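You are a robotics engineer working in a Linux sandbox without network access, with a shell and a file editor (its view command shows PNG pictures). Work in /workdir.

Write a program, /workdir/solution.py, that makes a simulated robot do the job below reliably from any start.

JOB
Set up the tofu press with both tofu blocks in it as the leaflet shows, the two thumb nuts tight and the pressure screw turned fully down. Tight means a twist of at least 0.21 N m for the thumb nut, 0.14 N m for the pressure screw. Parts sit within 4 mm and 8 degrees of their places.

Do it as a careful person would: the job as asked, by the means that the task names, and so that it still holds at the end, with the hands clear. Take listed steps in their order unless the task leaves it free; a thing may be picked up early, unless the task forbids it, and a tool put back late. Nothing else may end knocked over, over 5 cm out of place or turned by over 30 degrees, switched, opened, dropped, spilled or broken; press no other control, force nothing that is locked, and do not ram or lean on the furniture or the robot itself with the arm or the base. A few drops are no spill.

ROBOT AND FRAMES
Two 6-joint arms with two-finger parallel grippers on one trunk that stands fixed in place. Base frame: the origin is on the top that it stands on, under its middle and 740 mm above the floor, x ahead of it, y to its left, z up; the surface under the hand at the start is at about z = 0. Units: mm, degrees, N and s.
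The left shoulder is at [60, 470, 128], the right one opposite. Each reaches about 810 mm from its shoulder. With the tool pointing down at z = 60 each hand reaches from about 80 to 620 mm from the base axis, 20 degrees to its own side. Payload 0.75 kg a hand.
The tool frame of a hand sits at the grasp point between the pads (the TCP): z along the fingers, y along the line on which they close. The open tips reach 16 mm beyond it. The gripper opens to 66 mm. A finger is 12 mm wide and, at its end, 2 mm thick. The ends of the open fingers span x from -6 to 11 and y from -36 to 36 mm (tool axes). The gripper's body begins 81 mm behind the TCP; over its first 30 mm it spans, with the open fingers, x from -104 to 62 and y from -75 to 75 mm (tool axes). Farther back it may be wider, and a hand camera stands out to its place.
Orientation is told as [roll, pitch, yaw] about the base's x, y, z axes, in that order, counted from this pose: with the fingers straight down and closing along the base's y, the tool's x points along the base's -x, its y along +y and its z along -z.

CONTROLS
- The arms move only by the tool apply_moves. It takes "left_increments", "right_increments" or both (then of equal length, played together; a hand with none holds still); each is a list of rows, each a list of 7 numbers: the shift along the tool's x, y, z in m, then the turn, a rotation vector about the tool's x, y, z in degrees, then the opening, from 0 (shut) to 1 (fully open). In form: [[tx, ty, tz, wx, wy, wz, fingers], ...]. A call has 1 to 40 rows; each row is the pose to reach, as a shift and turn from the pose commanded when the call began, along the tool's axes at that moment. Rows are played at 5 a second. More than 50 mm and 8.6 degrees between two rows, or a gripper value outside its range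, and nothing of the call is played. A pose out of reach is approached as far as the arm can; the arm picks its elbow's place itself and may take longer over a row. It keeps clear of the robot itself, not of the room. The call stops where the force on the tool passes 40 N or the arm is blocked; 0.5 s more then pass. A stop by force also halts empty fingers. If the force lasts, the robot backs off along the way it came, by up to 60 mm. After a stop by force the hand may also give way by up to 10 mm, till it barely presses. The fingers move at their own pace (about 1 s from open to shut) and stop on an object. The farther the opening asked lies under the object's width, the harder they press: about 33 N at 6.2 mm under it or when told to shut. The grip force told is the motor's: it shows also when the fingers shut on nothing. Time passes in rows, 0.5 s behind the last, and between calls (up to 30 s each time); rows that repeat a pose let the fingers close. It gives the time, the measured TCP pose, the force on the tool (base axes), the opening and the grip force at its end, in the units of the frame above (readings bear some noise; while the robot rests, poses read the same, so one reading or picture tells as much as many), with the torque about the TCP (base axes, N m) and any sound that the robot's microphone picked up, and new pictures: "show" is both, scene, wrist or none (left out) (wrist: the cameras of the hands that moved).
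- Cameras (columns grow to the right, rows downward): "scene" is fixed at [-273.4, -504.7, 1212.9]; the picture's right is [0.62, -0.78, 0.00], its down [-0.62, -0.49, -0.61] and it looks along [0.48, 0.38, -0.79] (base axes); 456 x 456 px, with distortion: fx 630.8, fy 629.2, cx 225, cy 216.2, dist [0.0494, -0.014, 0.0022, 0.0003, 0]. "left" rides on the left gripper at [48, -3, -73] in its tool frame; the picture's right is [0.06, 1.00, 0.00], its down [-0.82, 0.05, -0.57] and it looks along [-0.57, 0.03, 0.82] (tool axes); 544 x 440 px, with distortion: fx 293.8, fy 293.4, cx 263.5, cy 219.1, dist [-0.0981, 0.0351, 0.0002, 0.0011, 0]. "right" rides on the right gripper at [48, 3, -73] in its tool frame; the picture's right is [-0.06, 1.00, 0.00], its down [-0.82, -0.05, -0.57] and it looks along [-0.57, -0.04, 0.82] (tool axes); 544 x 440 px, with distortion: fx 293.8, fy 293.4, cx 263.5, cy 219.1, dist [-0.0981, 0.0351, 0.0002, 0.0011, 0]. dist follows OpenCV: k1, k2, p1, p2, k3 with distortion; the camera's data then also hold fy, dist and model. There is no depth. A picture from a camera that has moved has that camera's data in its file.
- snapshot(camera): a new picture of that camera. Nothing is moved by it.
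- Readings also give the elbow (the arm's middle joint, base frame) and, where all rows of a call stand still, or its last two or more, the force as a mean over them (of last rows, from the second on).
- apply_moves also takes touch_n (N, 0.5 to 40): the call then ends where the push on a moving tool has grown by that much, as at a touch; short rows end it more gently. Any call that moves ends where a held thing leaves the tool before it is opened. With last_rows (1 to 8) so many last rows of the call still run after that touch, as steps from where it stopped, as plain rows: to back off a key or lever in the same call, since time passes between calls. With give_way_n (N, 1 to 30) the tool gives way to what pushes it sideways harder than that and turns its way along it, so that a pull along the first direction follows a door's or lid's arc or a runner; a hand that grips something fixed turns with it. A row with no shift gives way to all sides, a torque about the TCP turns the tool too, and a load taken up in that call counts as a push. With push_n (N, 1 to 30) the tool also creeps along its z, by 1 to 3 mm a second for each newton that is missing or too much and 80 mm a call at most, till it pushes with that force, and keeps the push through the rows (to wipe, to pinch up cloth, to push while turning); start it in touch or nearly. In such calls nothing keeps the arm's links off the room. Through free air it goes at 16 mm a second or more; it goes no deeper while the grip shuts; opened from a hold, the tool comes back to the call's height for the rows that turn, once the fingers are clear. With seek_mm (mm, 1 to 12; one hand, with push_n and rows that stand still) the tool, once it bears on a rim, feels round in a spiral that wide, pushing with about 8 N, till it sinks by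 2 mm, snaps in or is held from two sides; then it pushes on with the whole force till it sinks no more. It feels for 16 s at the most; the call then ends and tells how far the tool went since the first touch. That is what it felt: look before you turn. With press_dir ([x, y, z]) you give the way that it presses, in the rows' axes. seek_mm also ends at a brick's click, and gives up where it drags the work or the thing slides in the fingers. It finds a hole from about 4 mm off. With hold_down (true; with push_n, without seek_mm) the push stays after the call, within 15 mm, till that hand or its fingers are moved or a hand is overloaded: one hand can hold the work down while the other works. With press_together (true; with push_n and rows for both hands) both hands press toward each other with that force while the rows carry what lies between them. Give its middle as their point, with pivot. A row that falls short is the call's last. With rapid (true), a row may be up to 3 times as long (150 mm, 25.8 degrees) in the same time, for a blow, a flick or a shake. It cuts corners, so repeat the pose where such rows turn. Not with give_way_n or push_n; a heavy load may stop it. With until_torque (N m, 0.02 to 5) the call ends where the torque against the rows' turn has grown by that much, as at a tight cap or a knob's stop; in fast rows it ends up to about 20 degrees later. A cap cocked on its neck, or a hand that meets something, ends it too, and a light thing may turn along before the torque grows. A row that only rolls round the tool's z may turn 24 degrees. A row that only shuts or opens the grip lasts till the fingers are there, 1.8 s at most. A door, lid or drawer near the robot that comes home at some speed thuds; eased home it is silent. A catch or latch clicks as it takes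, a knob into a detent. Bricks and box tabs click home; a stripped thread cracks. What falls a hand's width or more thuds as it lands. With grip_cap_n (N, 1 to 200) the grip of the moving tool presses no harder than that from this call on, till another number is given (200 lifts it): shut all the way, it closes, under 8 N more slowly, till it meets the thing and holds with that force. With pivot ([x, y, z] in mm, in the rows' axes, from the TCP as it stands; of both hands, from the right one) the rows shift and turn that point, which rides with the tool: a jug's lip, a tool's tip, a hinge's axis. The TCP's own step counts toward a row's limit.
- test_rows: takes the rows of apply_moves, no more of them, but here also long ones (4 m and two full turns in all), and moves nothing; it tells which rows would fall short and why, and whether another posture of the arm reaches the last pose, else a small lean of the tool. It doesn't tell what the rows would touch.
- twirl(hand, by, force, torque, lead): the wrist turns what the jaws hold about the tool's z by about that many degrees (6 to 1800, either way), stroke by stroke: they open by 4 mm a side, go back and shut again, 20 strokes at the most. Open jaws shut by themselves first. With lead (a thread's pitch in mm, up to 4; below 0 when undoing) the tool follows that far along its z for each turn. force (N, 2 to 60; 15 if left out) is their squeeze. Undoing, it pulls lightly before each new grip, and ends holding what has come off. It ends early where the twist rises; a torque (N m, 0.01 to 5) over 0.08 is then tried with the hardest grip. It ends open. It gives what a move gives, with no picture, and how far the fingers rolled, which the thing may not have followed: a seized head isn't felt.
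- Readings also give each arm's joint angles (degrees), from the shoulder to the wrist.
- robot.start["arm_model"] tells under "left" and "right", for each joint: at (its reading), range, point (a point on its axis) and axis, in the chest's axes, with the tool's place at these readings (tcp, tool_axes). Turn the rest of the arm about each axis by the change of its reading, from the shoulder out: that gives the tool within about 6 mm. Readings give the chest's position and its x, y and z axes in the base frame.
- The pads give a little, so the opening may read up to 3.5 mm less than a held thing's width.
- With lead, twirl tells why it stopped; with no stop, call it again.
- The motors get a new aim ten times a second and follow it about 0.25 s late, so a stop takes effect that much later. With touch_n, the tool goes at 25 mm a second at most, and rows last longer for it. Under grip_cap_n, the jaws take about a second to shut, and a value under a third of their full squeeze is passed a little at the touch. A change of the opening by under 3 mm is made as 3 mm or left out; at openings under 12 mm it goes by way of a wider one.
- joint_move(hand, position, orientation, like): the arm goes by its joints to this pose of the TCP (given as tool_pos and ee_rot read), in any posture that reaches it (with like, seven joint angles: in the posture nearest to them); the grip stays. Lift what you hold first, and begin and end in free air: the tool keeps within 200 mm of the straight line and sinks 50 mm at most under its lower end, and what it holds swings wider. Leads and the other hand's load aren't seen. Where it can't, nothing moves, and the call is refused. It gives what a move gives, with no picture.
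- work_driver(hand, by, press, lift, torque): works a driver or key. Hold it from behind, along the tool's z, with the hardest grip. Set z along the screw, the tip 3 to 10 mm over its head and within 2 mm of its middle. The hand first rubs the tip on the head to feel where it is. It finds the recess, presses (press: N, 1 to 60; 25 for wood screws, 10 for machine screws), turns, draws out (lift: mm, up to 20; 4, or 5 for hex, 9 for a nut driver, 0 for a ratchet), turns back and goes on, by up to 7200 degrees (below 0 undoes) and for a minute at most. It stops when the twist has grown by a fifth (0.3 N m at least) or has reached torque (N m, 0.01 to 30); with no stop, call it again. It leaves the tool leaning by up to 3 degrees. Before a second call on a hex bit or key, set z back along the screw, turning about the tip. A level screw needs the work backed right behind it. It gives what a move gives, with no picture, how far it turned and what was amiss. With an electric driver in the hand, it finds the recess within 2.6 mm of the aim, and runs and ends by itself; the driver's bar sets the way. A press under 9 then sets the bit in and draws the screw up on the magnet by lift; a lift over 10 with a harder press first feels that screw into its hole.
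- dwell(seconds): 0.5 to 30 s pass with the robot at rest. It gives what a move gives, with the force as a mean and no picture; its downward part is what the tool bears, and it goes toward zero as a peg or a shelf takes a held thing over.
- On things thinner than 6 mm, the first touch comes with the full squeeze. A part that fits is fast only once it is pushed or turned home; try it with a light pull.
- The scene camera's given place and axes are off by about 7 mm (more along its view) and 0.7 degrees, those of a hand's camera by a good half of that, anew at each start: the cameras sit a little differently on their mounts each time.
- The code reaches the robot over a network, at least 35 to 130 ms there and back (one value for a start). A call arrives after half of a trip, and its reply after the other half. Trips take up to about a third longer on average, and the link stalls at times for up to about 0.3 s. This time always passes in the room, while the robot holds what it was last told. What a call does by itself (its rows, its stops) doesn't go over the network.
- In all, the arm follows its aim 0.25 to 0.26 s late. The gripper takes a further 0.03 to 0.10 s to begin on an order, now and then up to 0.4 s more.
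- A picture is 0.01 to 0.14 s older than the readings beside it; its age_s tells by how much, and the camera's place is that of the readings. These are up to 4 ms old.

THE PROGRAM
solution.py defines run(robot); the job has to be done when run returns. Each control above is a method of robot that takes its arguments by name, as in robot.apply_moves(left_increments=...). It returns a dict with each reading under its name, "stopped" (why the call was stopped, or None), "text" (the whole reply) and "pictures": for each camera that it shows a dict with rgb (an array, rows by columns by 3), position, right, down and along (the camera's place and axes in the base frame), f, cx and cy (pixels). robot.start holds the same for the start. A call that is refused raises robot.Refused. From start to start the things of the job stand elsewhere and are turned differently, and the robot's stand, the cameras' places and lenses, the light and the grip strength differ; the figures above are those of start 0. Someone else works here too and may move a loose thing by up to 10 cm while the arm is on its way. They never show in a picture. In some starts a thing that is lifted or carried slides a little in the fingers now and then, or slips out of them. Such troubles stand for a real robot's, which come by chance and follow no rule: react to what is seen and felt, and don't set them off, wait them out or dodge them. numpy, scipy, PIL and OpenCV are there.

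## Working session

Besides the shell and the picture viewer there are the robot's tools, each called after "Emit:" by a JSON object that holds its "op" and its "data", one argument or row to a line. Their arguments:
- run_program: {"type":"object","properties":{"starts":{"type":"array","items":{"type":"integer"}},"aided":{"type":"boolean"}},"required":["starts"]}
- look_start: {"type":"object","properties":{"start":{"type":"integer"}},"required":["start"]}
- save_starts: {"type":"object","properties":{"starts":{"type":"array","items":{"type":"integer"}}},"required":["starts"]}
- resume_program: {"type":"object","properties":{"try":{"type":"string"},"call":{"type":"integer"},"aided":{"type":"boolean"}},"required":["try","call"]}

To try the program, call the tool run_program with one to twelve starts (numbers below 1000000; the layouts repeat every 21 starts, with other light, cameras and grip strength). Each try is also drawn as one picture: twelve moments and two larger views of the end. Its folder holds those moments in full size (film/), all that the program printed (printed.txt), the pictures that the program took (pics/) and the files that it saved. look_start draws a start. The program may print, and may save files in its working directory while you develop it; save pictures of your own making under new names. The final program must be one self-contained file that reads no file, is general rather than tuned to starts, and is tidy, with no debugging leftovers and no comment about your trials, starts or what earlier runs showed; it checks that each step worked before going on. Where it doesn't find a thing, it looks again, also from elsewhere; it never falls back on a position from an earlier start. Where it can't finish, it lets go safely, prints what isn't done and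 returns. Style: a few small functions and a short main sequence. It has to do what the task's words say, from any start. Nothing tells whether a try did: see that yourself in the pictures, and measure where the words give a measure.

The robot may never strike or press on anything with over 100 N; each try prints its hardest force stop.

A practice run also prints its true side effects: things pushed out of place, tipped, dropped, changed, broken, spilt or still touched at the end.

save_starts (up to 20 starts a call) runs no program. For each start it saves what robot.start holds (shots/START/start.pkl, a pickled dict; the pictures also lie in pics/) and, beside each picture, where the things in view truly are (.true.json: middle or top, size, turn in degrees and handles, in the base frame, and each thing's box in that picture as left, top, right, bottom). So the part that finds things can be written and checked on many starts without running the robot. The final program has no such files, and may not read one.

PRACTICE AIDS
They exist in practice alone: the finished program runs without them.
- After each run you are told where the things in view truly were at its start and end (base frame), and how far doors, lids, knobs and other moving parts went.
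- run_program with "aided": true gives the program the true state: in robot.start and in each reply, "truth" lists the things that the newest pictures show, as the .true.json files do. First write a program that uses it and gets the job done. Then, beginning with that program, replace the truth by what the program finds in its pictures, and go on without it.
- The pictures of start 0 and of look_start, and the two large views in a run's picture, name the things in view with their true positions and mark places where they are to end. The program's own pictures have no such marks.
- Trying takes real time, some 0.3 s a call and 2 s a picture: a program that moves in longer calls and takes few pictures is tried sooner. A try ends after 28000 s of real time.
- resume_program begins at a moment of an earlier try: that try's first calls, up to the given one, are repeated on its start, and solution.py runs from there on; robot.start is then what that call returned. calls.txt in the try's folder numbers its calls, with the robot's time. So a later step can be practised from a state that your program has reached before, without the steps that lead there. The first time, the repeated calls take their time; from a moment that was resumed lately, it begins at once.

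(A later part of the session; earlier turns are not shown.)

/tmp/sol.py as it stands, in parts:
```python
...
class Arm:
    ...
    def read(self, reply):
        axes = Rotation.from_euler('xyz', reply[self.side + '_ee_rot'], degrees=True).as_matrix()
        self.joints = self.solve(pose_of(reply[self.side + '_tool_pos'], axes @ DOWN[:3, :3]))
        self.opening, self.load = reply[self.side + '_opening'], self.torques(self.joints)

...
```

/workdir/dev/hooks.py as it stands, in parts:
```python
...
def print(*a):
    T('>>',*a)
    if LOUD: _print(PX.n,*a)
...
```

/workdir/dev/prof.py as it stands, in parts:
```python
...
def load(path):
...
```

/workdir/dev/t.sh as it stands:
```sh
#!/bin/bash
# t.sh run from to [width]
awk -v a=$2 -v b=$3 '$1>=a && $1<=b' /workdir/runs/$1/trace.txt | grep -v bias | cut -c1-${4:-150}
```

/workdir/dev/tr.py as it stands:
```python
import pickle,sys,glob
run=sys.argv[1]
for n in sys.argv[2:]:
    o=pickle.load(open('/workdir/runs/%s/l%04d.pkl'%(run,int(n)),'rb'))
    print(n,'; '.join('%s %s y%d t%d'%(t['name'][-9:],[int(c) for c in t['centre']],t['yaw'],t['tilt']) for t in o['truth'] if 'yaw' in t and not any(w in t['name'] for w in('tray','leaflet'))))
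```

View /workdir/dev/m1.png

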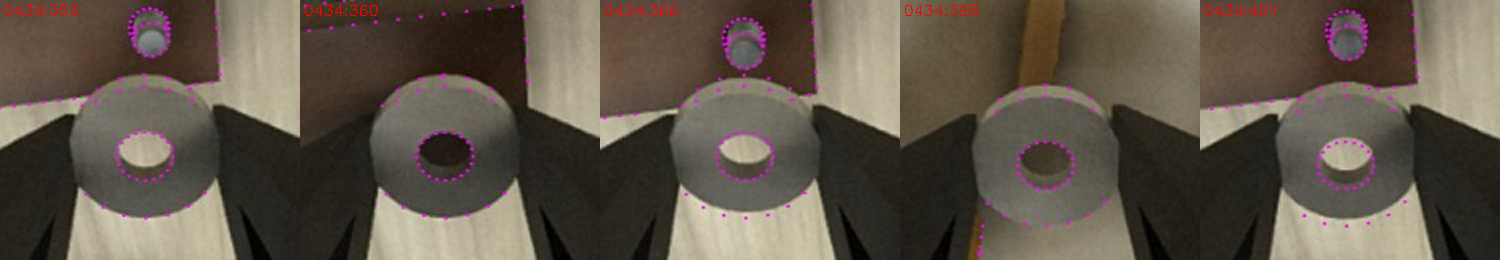

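```bash
cd /workdir && cat > dev/gl2.py <<'E'
# per glide: force along way per step; separate free descents from hold-ups
import sys,glob,re,numpy as np
free=[];held=[]
for d in sorted(sum((glob.glob('/workdir/runs/%s_start*'%a) for a in sys.argv[1:]),[])):
    L=open(d+'/trace.txt').read().split('\n')
    for i,l in enumerate(L):
        if 'glide' in l:
            F=[];P=[];j=i-1
            while j>=0 and ' apply ' in L[j] and 'grip_cap' not in L[j]:
                m=re.findall(r'\[([^\]]*)\]',L[j]); P.append(np.array(m[0].split(),float)); F.append(np.array(m[1].split(),float)); j-=1
            if len(F)<2: continue
            F=np.array(F[::-1]);P=np.array(P[::-1]); k=len(P)-1
            while k>0 and np.linalg.norm(P[k]-P[k-1])<10: k-=1
            F=F[k+1:] if k else F; P=P[k:]
            if not len(F): continue
            (free if 'True' in l else held).append((d[14:],l.split()[0],F[:,2],np.diff(P[:,2]),P[-1]))
np.set_printoptions(precision=1,suppress=True,linewidth=200)
mx=np.array([f[2][:-1].max() for f in free if len(f[2])>1]); print(len(mx),np.percentile(mx,[50,80,90,95,99,100]))
for f in free:
    if len(f[2])>1 and f[2][:-1].max()>6.5: print('T',*f)
for f in held: print('F',*f)
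E
python3 dev/gl2.py 043 | cut -c1-190 | head -90
```

```text
452 [ 2.5  3.1  3.5  5.7 10.5 11.6]
T 043_start0 259 [2.2 1.  1.4 3.4 4.4 5.  7.  8.2] [-4.1 -5.4 -4.2 -4.3 -2.3 -0.4 -0.3] [266.6  -6.9  76.8]
T 043_start0 278 [2.1 1.8 2.1 3.3 2.6 2.7 7.  7.2 8. ] [-5.5 -4.5 -3.5 -3.2 -3.9 -0.9 -0.3 -0.2] [266.5  -6.6  76.8]
T 043_start1 90 [ 7.   9.9 12.3] [0. 0.] [208.1 -55.3  48. ]
T 043_start1 303 [ 1.5  2.2  2.3  1.3  7.3 10.8 10.8 11.7] [-1.5 -4.4 -6.1 -1.8  0.   0.1  0. ] [231.   -5.3 134. ]
T 043_start1 676 [0.5 2.5 2.  3.5 2.6 6.8 8.9] [-3.6 -4.4 -4.5 -2.4 -0.8 -1.2] [ 391.3 -292.9   29.2]
T 043_start10 182 [ 2.3  1.5  2.1  2.3  4.3  6.4  9.2 10.7] [-4.1 -4.1 -3.9 -3.6 -1.7 -2.  -1.7] [380.2 220.6  51.3]
T 043_start13 121 [ 0.4  9.2  8.5 11.6  7.8] [-3.3  0.  -0.1  0.1] [236.6 -43.5  88.6]
T 043_start13 294 [ 1.   1.1  0.6  1.5  8.2 10.2 12.3] [-3.4 -2.6 -4.5 -1.9  0.   0. ] [230.1 -12.5 139.1]
T 043_start2 315 [-1.5  1.6  1.1  0.6  0.8  7.9  9.3 11. ] [-3.2 -4.4 -3.1 -4.7 -0.5  0.   0. ] [241.9  -6.7 134.6]
T 043_start4 296 [ 1.2  1.4  2.   0.9  2.3  7.4 11.4 12.4] [-4.  -6.1 -3.4 -2.8 -0.3  0.   0. ] [237.3 -12.9 133.8]
T 043_start4 379 [ 2.7  1.5  1.4  2.   1.9  2.   3.9  9.8  8.5 10.2] [-4.1 -6.  -5.6 -2.4 -3.5 -3.4 -1.7  0.   0. ] [ 383.9 -227.    27.1]
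T 043_start4 445 [5.  9.6 2.8 2.3] [-0.3 -5.1 -2.5] [144.   -7.2 144.4]
T 043_start5 113 [ 1.   1.4 10.   8.9 11. ] [-4.9 -1.  -0.1  0. ] [239.  -43.9  88.2]
T 043_start5 221 [0.  0.7 8.1 1.7 1.8 1.7 1.5 3.1] [-3.9 -1.8 -4.  -3.1 -3.7 -3.7 -1.3] [263.1 -11.7  79.1]
T 043_start6 62 [ 3.   4.4 10.9 10.1] [-0.1  0.   0. ] [206.1 -56.   46.9]
T 043_start6 101 [1.3 7.1 7.7 4.4 7.1] [-4.8  0.   0.   0. ] [232.3 -48.   88.1]
T 043_start7 302 [1.4 1.2 0.8 0.7 0.7 6.5 9.5 9.2] [-5.  -1.8 -2.9 -4.4 -2.3 -0.1  0. ] [243.9 -10.7 135.7]
T 043_start8 116 [ 0.3  4.2  7.8 10.   6.8] [-1.2 -0.4  0.   0. ] [238.1 -42.7  88.5]
T 043_start8 308 [ 1.3  2.2  2.6  1.7  7.2 11.1 11.6] [-5.  -5.6 -2.2 -3.2  0.   0. ] [235.  -11.3 135.6]
T 043_start8 524 [ 1.7  3.1  1.8  1.5  2.2  5.2  8.  10.5] [-3.6 -4.6 -4.8 -3.3 -2.6 -0.2 -0.2] [ 465.4 -394.5   26.7]
T 043_start9 79 [0.8 0.3 6.8 2.9 6.9] [-4.7 -1.8 -0.3 -0.2] [212.2 -50.8  54.8]
T 043_start9 117 [0.8 1.3 6.9 7.3] [-2.9 -1.4 -0.5] [236.2 -41.9  88.4]
F 043_start0 241 [0.1 2.9 3.2 2.5 2.7 4.  4.8 8.1] [-1.9 -3.9 -4.7 -3.7 -2.5 -0.2 -0.2] [268.4  -8.   77.5]
F 043_start1 119 [ 0.   1.2 -1.3  0.1] [-9.6  0.1  0.2] [236.6 -47.6 118.6]
F 043_start1 334 [2.8 3.8 6.2] [-0.7 -0.1] [322.2  -1.6 154.6]
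F 043_start1 419 [1.  1.2 4.  5.8] [-1.  0.  0.] [322.5  -2.5 159.5]
F 043_start1 562 [ 1.7  6.5 10.5 13. ] [-4.  0.  0.] [139.8  -3.3 157.7]
F 043_start1 693 [ 1.4  4.3  6.1 10.8] [-2.6  0.  -0.2] [223.3 -13.2 175.9]
F 043_start1 706 [2.  3.  5.5] [-2.1 -0.1] [224.6 -14.3 175.9]
F 043_start1 724 [-1.   7.6 11.7] [-0.2  0.1] [228.  -15.7 164.5]
F 043_start10 442 [2.9 2.5 4.1 4.8] [-4.4  0.  -0.1] [341.9  -4.5 156.7]
F 043_start13 394 [1.6 2.6 5.1 6.2] [-3.4  0.   0. ] [320.7  -8.7 161.5]
F 043_start13 532 [ 1.9  9.  10.4  7.8] [-0.9  0.   0. ] [141.4 -13.6 161.5]
F 043_start13 808 [13.6 16.4] [2.1] [ 133.  -131.3   61.8]
F 043_start2 413 [ 1.5 -0.6  5.2] [-1.8  0. ] [334.   -4.4 162.8]
F 043_start2 622 [ 1.5  1.6 10.2] [-0.6 -0.9] [157.9  -5.6 159.3]
F 043_start2 767 [2.1 3.8 6.  7.3] [-2.8 -0.1  0. ] [242.3  -8.7 167.2]
F 043_start4 107 [ 0.8 -0.4  1.7] [-2.2 -0.2] [242.8 -40.7 103. ]
F 043_start4 120 [ 1.3 -0.3  2.3 -1. ] [-1.4 -1.6 -0.3] [242.2 -40.7  99.5]
F 043_start4 363 [2.7 5.2 9.2] [-0.2 -0.9] [144.2  -6.2 152.8]
F 043_start4 413 [ 1.3  1.6  1.6  1.7  0.7  2.   2.2  9.2 17.1] [-4.3 -4.2 -3.9 -4.  -4.3 -3.9 -1.1 -0.2] [ 382.4 -226.3   29.6]
F 043_start4 463 [ 2.6  2.6  2.3  2.5  8.7 25.6 34.5] [-5.6 -4.  -4.7 -1.  -0.2 -0.1] [ 343.2 -395.8   27.9]
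F 043_start4 478 [ 1.4  2.5  1.8  2.2  7.9 21.6] [-4.7 -5.5 -3.8 -1.1 -0.2] [ 347.2 -399.    28. ]
F 043_start4 495 [0.6 1.7 4.4 6.9] [-3.8  0.   0.1] [328.8 -16.1 165.6]
F 043_start4 645 [ 0.5  8.8  8.7 12.3] [-0.8  0.  -0.4] [145.6  -8.2 158.5]
F 043_start5 235 [1.6 1.7 0.6 3.8] [-8.5 -3.  -0.3] [261.9 -22.6  99.4]
F 043_start5 251 [ 1.6  1.5  0.1  0.5  0.9  2.4  0.9 -1.2] [-6.1 -3.3 -1.9 -5.  -1.4  0.1  0.2] [262.4 -19.1  87.2]
F 043_start5 270 [-2.4  2.  -0.5  1.2  1.3  3.   4.4  4.2] [-3.9 -7.1 -2.2 -5.2  0.2  0.1  0. ] [262.4 -16.7  86.6]
F 043_start6 91 [ 0.3 -0.1  1.   0.6  0.3] [-4.3 -6.1  0.  -0.7] [233.7 -47.8 114. ]
F 043_start6 224 [ 3.2  2.5  3.9 11.7] [-4.5 -2.5 -0.4] [255.2 -16.5  95.1]
F 043_start6 237 [ 2.8  2.1  2.8  5.8 13.7] [-5.4 -4.4 -0.5 -0.3] [255.5 -16.1  94.9]
F 043_start7 386 [ 2.1  2.7  2.3  2.4  2.2 14.1 23.5] [-5.3 -3.7 -4.3 -4.1 -0.5 -0.4] [ 280.8 -209.6   28.6]
F 043_start7 403 [1.6 1.6 4.7 2.5 6.3] [-4.7 -1.2  0.   0. ] [334.3  -3.9 164.5]
F 043_start7 417 [-3.6  3.6] [-0.9] [337.5  -1.6 175.1]
F 043_start8 199 [ 0.2 -0.8] [-1.3] [262.9  -9.  134.7]
F 043_start8 407 [2.1 3.2 5.1 6.7] [-1.8  0.   0. ] [324.9  -6.5 161.1]
F 043_start8 541 [ 2.4  7.6 11.1 12.9] [-1.9  0.  -0.1] [144.7 -10.8 156.8]
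F 043_start8 741 [2.8 2.2 2.3 5.2] [-2.1 -0.6 -0.8] [234.3 -22.1 178.7]
F 043_start8 757 [3.1 2.2 6.4 7.6] [-3.2 -1.4 -0.1] [234.6 -22.9 167.5]
```

```bash
cd /workdir && cat > dev/drift.py <<'E'
import sys,glob,pickle,numpy as np,re,os
np.set_printoptions(precision=0,suppress=True,linewidth=200)
for d in sorted(sum((glob.glob('/workdir/runs/%s_start*'%a) for a in sys.argv[1:]),[])):
    st={int(l.split('step')[1].split()[0]):int(l.split()[0]) for l in open(d+'/trace.txt') if '== step' in l}
    ls=sorted(glob.glob(d+'/l0*.pkl')+glob.glob(d+'/l1*.pkl')); ns=np.array([int(os.path.basename(l)[1:5]) for l in ls]); out=[]
    for k,n in [(k,st[k]) for k in (1,6,9,10,11) if k in st]+[(12,9999)]:
        for i in np.flatnonzero(ns<=n)[::-1]:
            t=[t for t in pickle.load(open(ls[i],'rb'))['truth'] if 'press base' in t['name']]
            if t: c=np.array(t[0]['centre'][:2]); y=np.radians(t[0]['yaw']); u=92*np.array([np.cos(y),np.sin(y)]); u*=np.sign(u[0]); out.append('%d:%s%s'%(k,c-u,c+u)); break
    print(d[14:],*out)
E
python3 dev/drift.py 043; dev/t.sh 043_start1 425 470 140
```

```text
043_start0 1:[153.  -6.][337.  -6.] 12:[153.  -6.][337.  -6.]
043_start1 1:[141.  -9.][325.  -9.] 6:[141.  -9.][325.  -9.] 9:[141.  -9.][325.  -9.] 10:[144. -10.][328. -20.] 11:[141. -21.][325. -21.] 12:[141. -21.][325. -21.]
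043_start10 1:[158.  -8.][342.  -8.] 6:[158.  -8.][342.  -8.] 9:[158.  -8.][342.  -8.] 12:[158.  -8.][342.  -8.]
043_start11 1:[137. -17.][321. -17.] 12:[137. -17.][321. -17.]
043_start13 1:[136. -18.][320. -12.] 6:[136. -18.][320. -12.] 9:[136. -18.][320. -12.] 10:[140. -18.][324. -22.] 11:[128. -19.][312. -19.] 12:[128. -20.][312. -20.]
043_start2 1:[152. -13.][336.  -9.] 6:[152. -13.][336.  -9.] 9:[152. -13.][336.  -9.] 10:[161. -13.][345. -19.] 11:[160. -14.][344. -20.] 12:[160. -14.][344. -20.]
043_start4 1:[145. -12.][329. -18.] 6:[145. -12.][329. -18.] 9:[145. -12.][329. -18.] 10:[147. -13.][331. -29.] 11:[146.  -3.][328. -29.] 12:[146.  -3.][328. -29.]
043_start5 1:[145.  -9.][329. -13.] 12:[145.  -9.][329. -13.]
043_start6 1:[143.  -4.][327.  -8.] 12:[143.  -4.][327.  -8.]
043_start7 1:[152.  -7.][336.  -7.] 6:[152.  -7.][336.  -7.] 9:[152.  -7.][336.  -7.] 12:[154.  -7.][338.   3.]
043_start8 1:[142. -14.][326. -14.] 6:[142. -14.][326. -14.] 9:[143. -14.][327. -14.] 10:[146. -17.][330. -29.] 11:[142.  -3.][324. -29.] 12:[142.  -3.][324. -29.]
043_start9 1:[145. -11.][329.  -5.] 12:[145. -11.][329.  -5.]
425 apply r [321.   -2.8 177.7] F [ -6.6 -10.5  -4.3] M 0.0 op 38.0 0.0 
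426 test every row is in reach
427 apply r [324.    0.2 188.3] F [ 5.8 12.1  4.1] M -0.09 op 38.0 0.1 
428 apply r [323.9  -0.2 177.8] F [ 6.9 12.9  3.4] M -0.04 op 47.8 0.0 
429 apply r [323.3  -1.8 177. ] F [4.4 7.4 0.9] M -0.05 op 47.8 0.1 
430    obs base True r0.72 s0.91/207 shift [-1.9 -0.1  0.   0.  -0.   0.1] at [231.6 -12.   -0.4]
430    obs cross bar True r0.68 s0.75/109 r0.71 s0.77/109 shift [ 0.  0. -0.  0.  0.  0.] at [231.3 -11.7 113.2]
430    obs thumb nut True r0.79 s0.90/60 shift [ 0.8 -0.5  0.5  0.   0.1 -3.4] at [324.2 -11.2 140.1]
431 apply r [321.9  -3.8 171.9] F [ 6.8 12.4  3. ] M -0.01 op 47.8 0.1 
432 apply r [322.   -3.9 167.1] F [ 6.8 11.9  2.8] M 0.02 op 47.8 0.1 
433 apply r [321.5  -3.6 167.2] F [4.3 8.1 1.6] M 0.06 op 47.8 0.1 
434 apply r [320.9  -3.1 159.8] F [ 6.7 12.   2.6] M -0.06 op 47.8 0.1 
434    glide True [ 0.3 -0.8 -0.8] [0.3 1.1 0.2]
435 apply r [321.8  -4.5 159.2] F [ 0.1 -0.3 -1. ] M -0.02 op 27.3 14.9 {'grip_cap_n': 16}
436 apply r [321.8  -4.5 159.2] F [ 0.4  0.6 -0.7] M -0.05 op 27.3 15.4 
436 >> regrip [ 0.8 -0.5  6.8]
437 apply r [323.5  -8.4 159.3] F [-2.1 -5.7 -0.4] M 0.08 op 27.3 14.8 {'until_torque': 0.12}
438 apply r [321.   -5.5 159.4] F [ 0.  -3.  -3.3] M 0.03 op 48.4 0.0 
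439 apply r [322.9  -2.3 176.6] F [ -6.1 -11.6  -3.7] M 0.03 op 48.4 0.1 
440 apply r [322.7  -2.6 175.3] F [-2.1 -4.6 -2. ] M -0.05 op 48.4 0.0 
441    obs base True r0.67 s0.86/204 r0.66 s0.85/204 shift [ 0.4 -2.3 -0.  -0.  -0.  -1.1] at [232.2 -14.5  -0.4]
441    obs cross bar True r0.66 s0.78/115 r0.67 s0.78/117 shift [ 0.  0. -0.  0. -0. -0.] at [231.9 -14.1 113.2]
441    obs thumb nut True r0.75 s0.85/60 r0.77 s0.87/60 shift [ 0.8 -0.4 -0.9  0.1  0.1 -8. ] at [324.7 -15.2 139.1]
442 apply r [321.9  -6.9 168.9] F [ 5.4 11.8  3.2] M -0.05 op 48.4 0.1 
443 apply r [322.1  -6.9 167.8] F [ 5.9 10.9  3.1] M 0.05 op 48.4 0.0 
444 apply r [321.8  -8.4 160.9] F [ 6.  11.3  3.1] M -0.05 op 48.4 0.0 
445 apply r [321.3  -8.1 160.9] F [4.4 6.9 1.8] M 0.03 op 48.4 0.0 
446 apply r [321.8  -7.9 157.2] F [4.6 8.1 1.2] M 0.01 op 48.4 0.1 
446    glide True [-0.  -0.1  0.8] [ 0.5  0.1 -0.1]
447 apply r [322.   -8.2 157.3] F [ 3.5  7.5 -0.5] M 0.0 op 27.7 16.1 {'grip_cap_n': 16}
448 apply r [322.   -8.2 157.3] F [4.3 6.8 0.5] M -0.01 op 27.7 15.3 
448 >> regrip [ 0.8 -0.4  5.9]
449 apply r [323.9 -11.1 156.4] F [4.9 7.2 3. ] M 0.05 op 27.3 14.6 {'until_torque': 0.12}
450 apply r [324.8  -9.7 156.6] F [5.5 8.5 2.6] M 0.05 op 48.4 0.0 
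451 apply r [323.7  -9.6 174.6] F [-5.5 -9.6 -3.8] M 0.06 op 48.4 0.0 
452 apply r [323.8  -8.3 176. ] F [ -6.9 -10.2  -3.6] M -0.03 op 48.4 0.1 
453    obs base True r0.68 s0.86/210 r0.67 s0.86/211 shift [ 0.2 -1.3 -0.   0.   0.  -0.8] at [232.5 -15.8  -0.4]
453    obs cross bar True r0.65 s0.75/106 r0.66 s0.77/106 shift [ 0.  0. -0.  0. -0. -0.] at [232.2 -15.4 113.1]
453    obs thumb nut True r0.76 s0.88/60 r0.74 s0.88/60 shift [  0.8  -0.4  -1.1   0.    0.1 -19.9] at [325.1 -18.  138. ]
454 apply r [323.3  -9.8 168.1] F [4.3 6.  1. ] M -0.04 op 48.4 0.1 
455 apply r [322.4 -10.7 164.6] F [4.9 9.5 1.3] M 0.07 op 48.4 0.0 
456 apply r [322.1 -10.9 161.9] F [ 6.2 10.3  3.6] M 0.0 op 48.4 0.1 
457 apply r [322.5 -11.1 160.3] F [5.5 9.4 2.4] M -0.05 op 48.4 0.1 
458 apply r [322.  -10.6 156.4] F [ 6.2 10.2  2.4] M 0.01 op 48.4 0.1 
458    glide True [ 0.1 -0.2  0.3] [0.6 1.2 0. ]
459 apply r [321.6 -12.2 154.6] F [ 2.   4.  -0.1] M 0.04 op 28.3 14.4 {'grip_cap_n': 16}
460 apply r [321.6 -12.2 154.6] F [1.7 2.9 0.5] M 0.01 op 28.3 14.8 
460 >> regrip [ 0.8 -0.4  4.9]
461 apply r [323.9 -13.1 154.1] F [ 0.8 -0.2 -1.5] M 0.08 op 27.3 15.3 {'until_torque': 0.12}
462 apply r [323.2 -12.7 154.1] F [5.  8.5 1.7] M 0.04 op 48.4 0.1 
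463 apply r [324.5 -11.8 168.3] F [-2.7 -5.9 -4. ] M 0.08 op 48.4 0.1 
464 apply r [323.4 -10.2 173.4] F [-2.  -2.4 -0.7] M -0.03 op 48.4 0.2 
465    obs base True r0.69 s0.89/224 r0.68 s0.88/222 shift [ 0.5 -0.6  0.  -0.  -0.  -0.4] at [233.1 -16.6  -0.4]
465    obs cross bar True r0.66 s0.76/105 r0.66 s0.79/105 shift [ 0.  0. -0.  0. -0. -0.] at [232.7 -16.1 113.1]
465    obs thumb nut True r0.77 s0.83/60 r0.78 s0.85/60 shift [ 0.7 -0.4 -1.   0.   0.  -5.5] at [325.5 -19.2 137. ]
466 apply r [322.7 -12.2 168. ] F [ 6.1 10.8  2.7] M 0.03 op 48.4 0.1 
467 apply r [322.7 -12.8 164.2] F [ 6.8 11.1  2.4] M 0.03 op 48.4 0.1 
468 apply r [322.6 -12.4 161.4] F [5.9 9.8 2.6] M 0.07 op 48.4 0.0 
469 apply r [321.9 -11.5 157.8] F [ 6.2 10.2  2.5] M -0.08 op 48.4 0.0 
470 apply r [322.4 -11.5 157.9] F [5.6 9.2 1.7] M -0.05 op 48.4 0.2 
```

```bash
cd /workdir && cat dev/bears.py; python3 dev/bears.py 043 | cut -c1-230
```

```text
import sys,glob,re
for d in sorted(sum((glob.glob('/workdir/runs/%s_start*'%a) for a in sys.argv[1:]),[])):
    L=[l for l in open(d+'/trace.txt') if ' apply r' in l]; i=0
    while i<len(L):
        if 'torque grew' in L[i]:
            g=lambda l:re.search(r'M (\S+) op (\S+) (\S+)',l).groups(); s=[]; j=i+1
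            while j<len(L) and 0<float(g(L[j])[1])<41 and float(g(L[j])[2])>5: s.append(g(L[j])); j+=1
            if s: print(d[14:],L[i].split()[0],re.search(r'row (\d+)',L[i]).group(1),'op',s[0][1],s[0][2],'|',' '.join('%d'%(100*float(a[0])) for a in s[1:]),'| op',s[-1][1])
            i=j
        else: i+=1
043_start1 508 7 op 26.5 32.0 | 10 26 41 26 18 3 3 14 16 13 18 17 19 24 30 34 31 28 27 46 | op 20.9
043_start1 652 8 op 27.3 31.3 | 6 5 19 23 34 45 52 | op 27.0
043_start1 816 13 op 38.4 32.7 | 32 30 49 | op 38.4
043_start13 484 8 op 25.1 30.9 | 12 12 12 16 16 20 24 28 34 37 43 28 44 46 | op 22.1
043_start13 622 8 op 26.4 31.6 | -3 26 28 39 39 15 26 0 2 1 6 7 10 11 14 15 22 15 28 | op 20.1
043_start13 659 3 op 26.7 31.2 | 31 18 26 -7 -4 0 4 5 12 15 20 18 | op 20.1
043_start13 689 3 op 21.8 31.1 | 3 7 6 13 16 | op 19.8
043_start13 713 3 op 26.4 32.2 | 28 35 16 14 -14 -8 -5 0 8 11 4 18 | op 19.5
043_start13 743 3 op 27.7 30.0 | 56 | op 27.7
043_start2 504 5 op 27.8 21.3 | 35 35 14 22 33 28 34 18 15 16 28 30 30 30 34 36 40 41 27 38 37 31 37 | op 24.0
043_start2 589 2 op 27.2 20.9 | 46 | op 27.2
043_start2 712 6 op 27.5 21.2 | 35 38 35 34 42 35 39 38 38 44 47 | op 28.5
043_start2 855 13 op 38.2 21.6 | 36 32 56 | op 38.2
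043_start4 587 5 op 28.4 32.3 | 10 10 12 8 11 16 18 16 16 15 19 18 20 24 24 26 30 28 35 36 41 39 41 47 | op 27.1
043_start4 735 8 op 27.4 32.0 | 28 39 40 44 28 40 28 15 14 19 23 19 28 33 31 34 39 42 21 39 42 32 32 5 | op 17.8
043_start4 777 2 op 28.8 32.2 | 19 17 25 18 10 15 12 13 10 15 20 14 21 27 28 31 44 50 | op 27.0
043_start8 498 6 op 23.2 31.3 | 7 10 9 15 24 11 39 57 | op 21.2
043_start8 631 7 op 26.2 32.1 | 24 33 35 36 21 33 -2 8 1 8 13 10 20 12 18 24 22 26 | op 19.8
043_start8 667 3 op 28.3 31.9 | 34 49 | op 28.3
043_start8 842 13 op 38.4 31.8 | 27 27 28 27 34 32 31 32 68 | op 38.4
```

```bash
cd /workdir && grep -h " test " runs/04[0-3]*/trace.txt | cut -d' ' -f2- | sed 's/[0-9]\+/N/g' | sort | uniq -c | sort -rn | head; dev/t.sh 043_start13 765 790 150; python3 dev/tr.py 043_start13 773 775 2>/dev/null
```

```text
    241 test every row is in reach
     83 test right hand would fall short: row N, N, N (row N: joint N at its end (N is at the shoulder)
     45 test right hand would fall short: row N, N (row N: joint N at its end (N is at the shoulder); s
     13 test right hand would fall short: row N, N, N, N (row N: joint N at its end (N is at the should
      2 test left hand would fall short: row N, N (row N: joint N at its end (N is at the shoulder); sh
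      1 test right hand would fall short: row N (row N: joint N at its end (N is at the shoulder); shor
      1 test left hand would fall short: row N, N, N (row N: joint N at its end (N is at the shoulder);
      1 test left hand would fall short: row N, N (row N: the arm is stretched; short by N.N mm and N
      1 test left hand would fall short: row N, N (row N: joint N, N at its end (N is at the shoulder);
      1 test left hand would fall short: row N (row N: the arm would meet the robot's body; short by N
765 apply r [212.  -59.8 259.6] F [-2.4 -6.  -4.3] M 0.06 op 65.7 0.0 
766    obs screw holder False r0.18 r0.18 r0.18 shift [ 0.  0.  0.  0.  0. -0.] at [ 384.7 -363.6    3.2]
766    search SCREW 0.59 [223.3 -75.   23.3]
766    search SCREW 0.49 [155.1 -28.   54.7]
767 apply r [316.  -41.  235.9] F [0.1 0.3 2.9] M 0.04 op 65.7 0.1 
768    obs screw holder False r0.18 r0.18 r0.18 shift [ 0.  0.  0.  0.  0. -0.] at [ 384.7 -363.6    3.2]
768    search SCREW 0.66 [555.3 -72.9  24.9]
768    search SCREW 0.49 [570.2  15.1  54.3]
769 apply r [ 353.1 -302.4  203.2] F [4.4 3.1 0.8] M -0.04 op 65.7 0.0 
770    obs screw holder True r0.75 s1.00/43 shift [-0.  0.  0. -0. -0. -0.] at [ 384.7 -363.6    3.2]
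770    search SCREW 0.51 [292.9 -14.8  24.3]
770    search SCREW 0.42 [303.1 -54.3  53.8]
771 apply r [ 449.7 -284.7  196.6] F [-6.4 -2.1 -2.4] M 0.03 op 65.7 0.0 
772    obs screw holder True r0.47 r0.59 s0.71/24 r0.47 shift [ 0.  0.  0.  0. -0.  0.] at [ 384.7 -363.6    3.2]
772    search SCREW 0.57 [ 523.6 -144.2   23.4]
772    search SCREW 0.48 [ 520.3 -155.1   54.1]
773 apply r [ 245.4 -258.4  204.7] F [2.2 2.6 0.6] M 0.06 op 65.7 0.0 
774    obs screw holder False r0.18 r0.18 r0.18 shift [-0. -0.  0.  0.  0. -0.] at [ 384.7 -363.6    3.2]
774    search SCREW 0.7 [ 125.  -148.5   21.5]
774    search SCREW 0.48 [ 126.6 -373.5   53.4]
774    obs pressure screw True r0.70 s0.83/96 r0.70 s0.82/96 shift [ 0.6 -0.2 -0.1 -0.5  3.4  0.6] at [ 125.1 -148.6   20.9]
775 test every row is in reach
776 apply r [ 117.5 -120.4   88.6] F [ 0.3 -0.1  1.2] M 0.03 op 65.7 0.0 
777    obs pressure screw True r0.79 s0.82/90 r0.79 s0.94/85 shift [ 1.7  1.2  1.2  0.1 -0.5 -0.1] at [ 124.3 -147.    19.4]
778 apply r [ 121.1 -111.1   74. ] F [-1.7  5.6 27.6] M 0.28 op 59.7 0.1 
779    obs pressure screw True r0.80 s0.81/67 r0.79 s0.91/68 shift [-0.4  0.1 -0.1 -0.  -0.1  1.9] at [ 124.2 -147.1   19.8]
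780 apply r [ 120.6 -114.9   77.7] F [-0.7 13.6 23.7] M 0.19 op 53.8 0.1 
780    glide False [  3.4 -23.5 -48.8] [0.6 3.1 1.1]
780 >> pressure screw: the fingers could not get round the pressure screw
781 apply l [254.  425.7 263. ] F [-0.7  0.1  0.2] M -0.01 op 66.0 0.0 
782 apply r [ 120.6 -114.8   77.7] F [-1.3 13.9 23.8] M 0.36 op 65.7 0.3 
783 apply r [ 121.3 -137.4  103.3] F [-0.6  0.1 -2.2] M 0.0 op 65.7 0.0 
784 test every row is in reach
785 apply r [ 124.2 -120.3   87.8] F [0.9 0.4 1.6] M 0.04 op 65.7 0.0 
786    obs pressure screw True r0.81 s0.86/86 r0.80 s0.92/86 shift [-0.1  0.   0.1 -0.1 -0.2 -1.5] at [ 124.2 -147.    19.9]
787 apply r [ 126.7 -113.5   73.2] F [ 1.4  5.1 25. ] M -0.06 op 59.7 0.1 
788    obs pressure screw True r0.80 s0.89/68 r0.79 s0.94/69 shift [-0.2  0.  -0.   0.   0.  -0.7] at [ 124.2 -147.    20.1]
789 apply r [ 126.8 -116.4   77.7] F [ 6.7  8.2 24.7] M -0.56 op 53.8 0.0 
789    glide False [ -3.1 -21.5 -48.3] [ 1.1  2.8 -1.1]
789 >> pressure screw: the fingers could not get round the pressure screw
790 apply l [254.  425.7 263. ] F [ 0.2  0.1 -0.4] M -0.02 op 66.0 0.0 
```

```bash
cd /workdir && dev/t.sh 043_start7 384 421 150 | grep -v "obs base\|obs cross"; python3 dev/tr.py 043_start7 390 393 399 411 2>&1 | tr ';' '\n' | grep "nut\|^[0-9]"
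```

```text
384 apply r [ 280.6 -209.9   29.5] F [0.3 1.5 2.2] M -0.03 op 44.0 0.1 
385 apply r [ 280.8 -209.7   29. ] F [-0.9 -3.1 14.1] M 0.13 op 43.7 0.0 
386 apply r [ 280.8 -209.6   28.6] F [-4.1 -7.2 23.5] M 0.43 op 43.5 0.0 
386    glide False [-0.4  0.5 -3.6] [0.1 0.3 0.2]
387 apply r [ 275.4 -203.9   28.8] F [-6.7 -3.  20.1] M 0.13 op 26.9 32.9 {'grip_cap_n': 200}
388 apply r [ 275.5 -203.9   28.8] F [-5.7 -2.9 20.8] M 0.12 op 26.9 33.4 
389 apply r [ 277.6 -207.5   60.8] F [ 0.1  0.2 -3.5] M 0.0 op 26.9 33.1 
390    obs thumb nut True r0.50 s0.29/46 r0.42 r0.82 s0.85/51 shift [-4.6 -1.6 -0.  -1.4 -0.7 -6. ] at [ 270.7 -211.6   37.2]
391 test every row is in reach
392 apply r [333.9 -10.6 202.4] F [-4.8 -7.6 -3.3] M -0.05 op 26.9 33.0 
393    obs thumb nut True r0.63 s0.81/50 r0.59 s0.79/49 shift [-0.1  0.1  0.1  0.4  0.3 -1.4] at [330.9 -13.1 178.2]
394 apply r [333.5  -2.7 187.4] F [ 0.  -0.5  1. ] M -0.03 op 26.9 33.1 
395 apply r [334.4  -3.7 180. ] F [ 7.2 12.   2.2] M 0.07 op 26.9 32.4 
396 apply r [335.   -3.  178.5] F [ 7.4 10.2  2.4] M -0.03 op 26.9 33.1 
397 apply r [334.9  -2.8 172.8] F [ 8.  11.5  2.9] M 0.02 op 26.9 33.0 
397    glide True [-0.1 -0.5 -0.5] [-0.1 -0.4  0.1]
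397 >> lowered thumb nut 14.5 [ 0.1  0.5 15. ] [ 0.3 -0.3 -0.1]
398    obs thumb nut True r0.61 s0.80/50 r0.55 s0.54/48 shift [-0. -0.  0.  0.  0.  0.] at [332.3  -5.7 148.5]
399 apply r [334.7  -3.3 170.4] F [ 6.2 10.7  1.6] M 0.09 op 26.9 32.9 
400 apply r [334.7  -4.1 165.7] F [5.5 9.7 1.6] M 0.01 op 26.9 33.0 
401 apply r [334.4  -3.9 164.5] F [ 7.6 11.3  4.7] M 0.06 op 26.9 32.8 
402 apply r [334.4  -3.9 164.5] F [1.8 3.7 2.5] M -0.1 op 26.9 33.4 
403 apply r [334.3  -3.9 164.5] F [5.  7.8 6.3] M 0.07 op 26.9 33.0 
403    glide False [ 0.4  0.3 -5.1] [-0.1 -0.5  0. ]
403 >> lowered thumb nut 1.5 [-0.4 -0.3  6.6] [ 0.3 -0.5 -0.1]
404 apply r [334.2  -8.1 167.6] F [0.9 0.4 9.1] M 0.15 op 26.9 33.2 {'until_torque': 0.15}
405 apply r [336.5  -9.7 164.1] F [ -6.9 -11.2 -10.5] M -0.03 op 26.9 32.5 
406 apply r [336.5  -9.8 164. ] F [ 6.6 10.1  3.4] M -0.09 op 26.9 32.7 
407 apply r [335.2  -7.3 162.9] F [ 7.2 11.9  3.1] M 0.0 op 37.9 0.1 
408 apply r [335.1  -7.3 163. ] F [ 7.  10.4  1.9] M 0.0 op 37.9 0.0 
409 apply r [336.3  -6.2 185.2] F [2.2 2.9 1. ] M -0.01 op 37.9 0.1 
410 test every row is in reach
411 apply r [336.5 -10.3 188.7] F [ 7.6 11.7  4.3] M -0.06 op 37.9 0.0 
412 apply r [336.5 -10.4 188.8] F [ 7.5 11.7  3.6] M -0.06 op 37.9 0.0 
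413 apply r [336.7 -10.6 176.9] F [ 7.1 12.7  3.4] M -0.08 op 47.9 0.1 
414 apply r [336.8 -12.  177.1] F [-3.1 -3.9 -3.4] M -0.07 op 47.9 0.0 
415    obs thumb nut True r0.88 s0.97/58 shift [-0.3 -0.5  1.   0.  -0.1 25.3] at [332.5   1.4 140.4]
416 apply r [339.   -2.2 176. ] F [ -6.6 -10.7  -3.6] M 0.05 op 47.9 0.1 
417 apply r [337.5  -1.6 175.1] F [5.4 6.7 3.6] M -0.08 op 47.9 0.1 
417    glide False [ -0.4  -0.6 -14.8] [-0.3 -0.3  0.1]
418 apply r [337.3  -2.7 170.1] F [1.3 1.4 0.1] M -0.1 op 27.2 14.8 {'grip_cap_n': 16}
419 apply r [337.3  -2.7 170.1] F [ 0.2  0.2 -0.6] M -0.01 op 27.2 15.4 
419 >> regrip [-0.2 -0.5  7. ]
420 apply r [336.6  -3.2 174.1] F [-4.3 -8.4 -3.3] M 0.0 op 0.0 25.4 {'until_torque': 0.12} stopped in row 6 (right hand): the held thing left the too
420 >> first nut: the right arm was stopped: stopped in row 6 (right hand): the held thing left the tool; the commanded pose is now the measured one
421 apply l [262.2 423.6 259.4] F [ 0.1 -0.3  0.1] M 0.0 op 65.6 0.1 
390 ress base [244, -7, 71] y180 t0
 thumb nut [494, -379, 12] y142 t0
 thumb nut [274, -211, 44] y21 t1
393 ress base [244, -7, 71] y180 t0
 thumb nut [494, -379, 12] y142 t0
 thumb nut [335, -14, 185] y74 t0
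```

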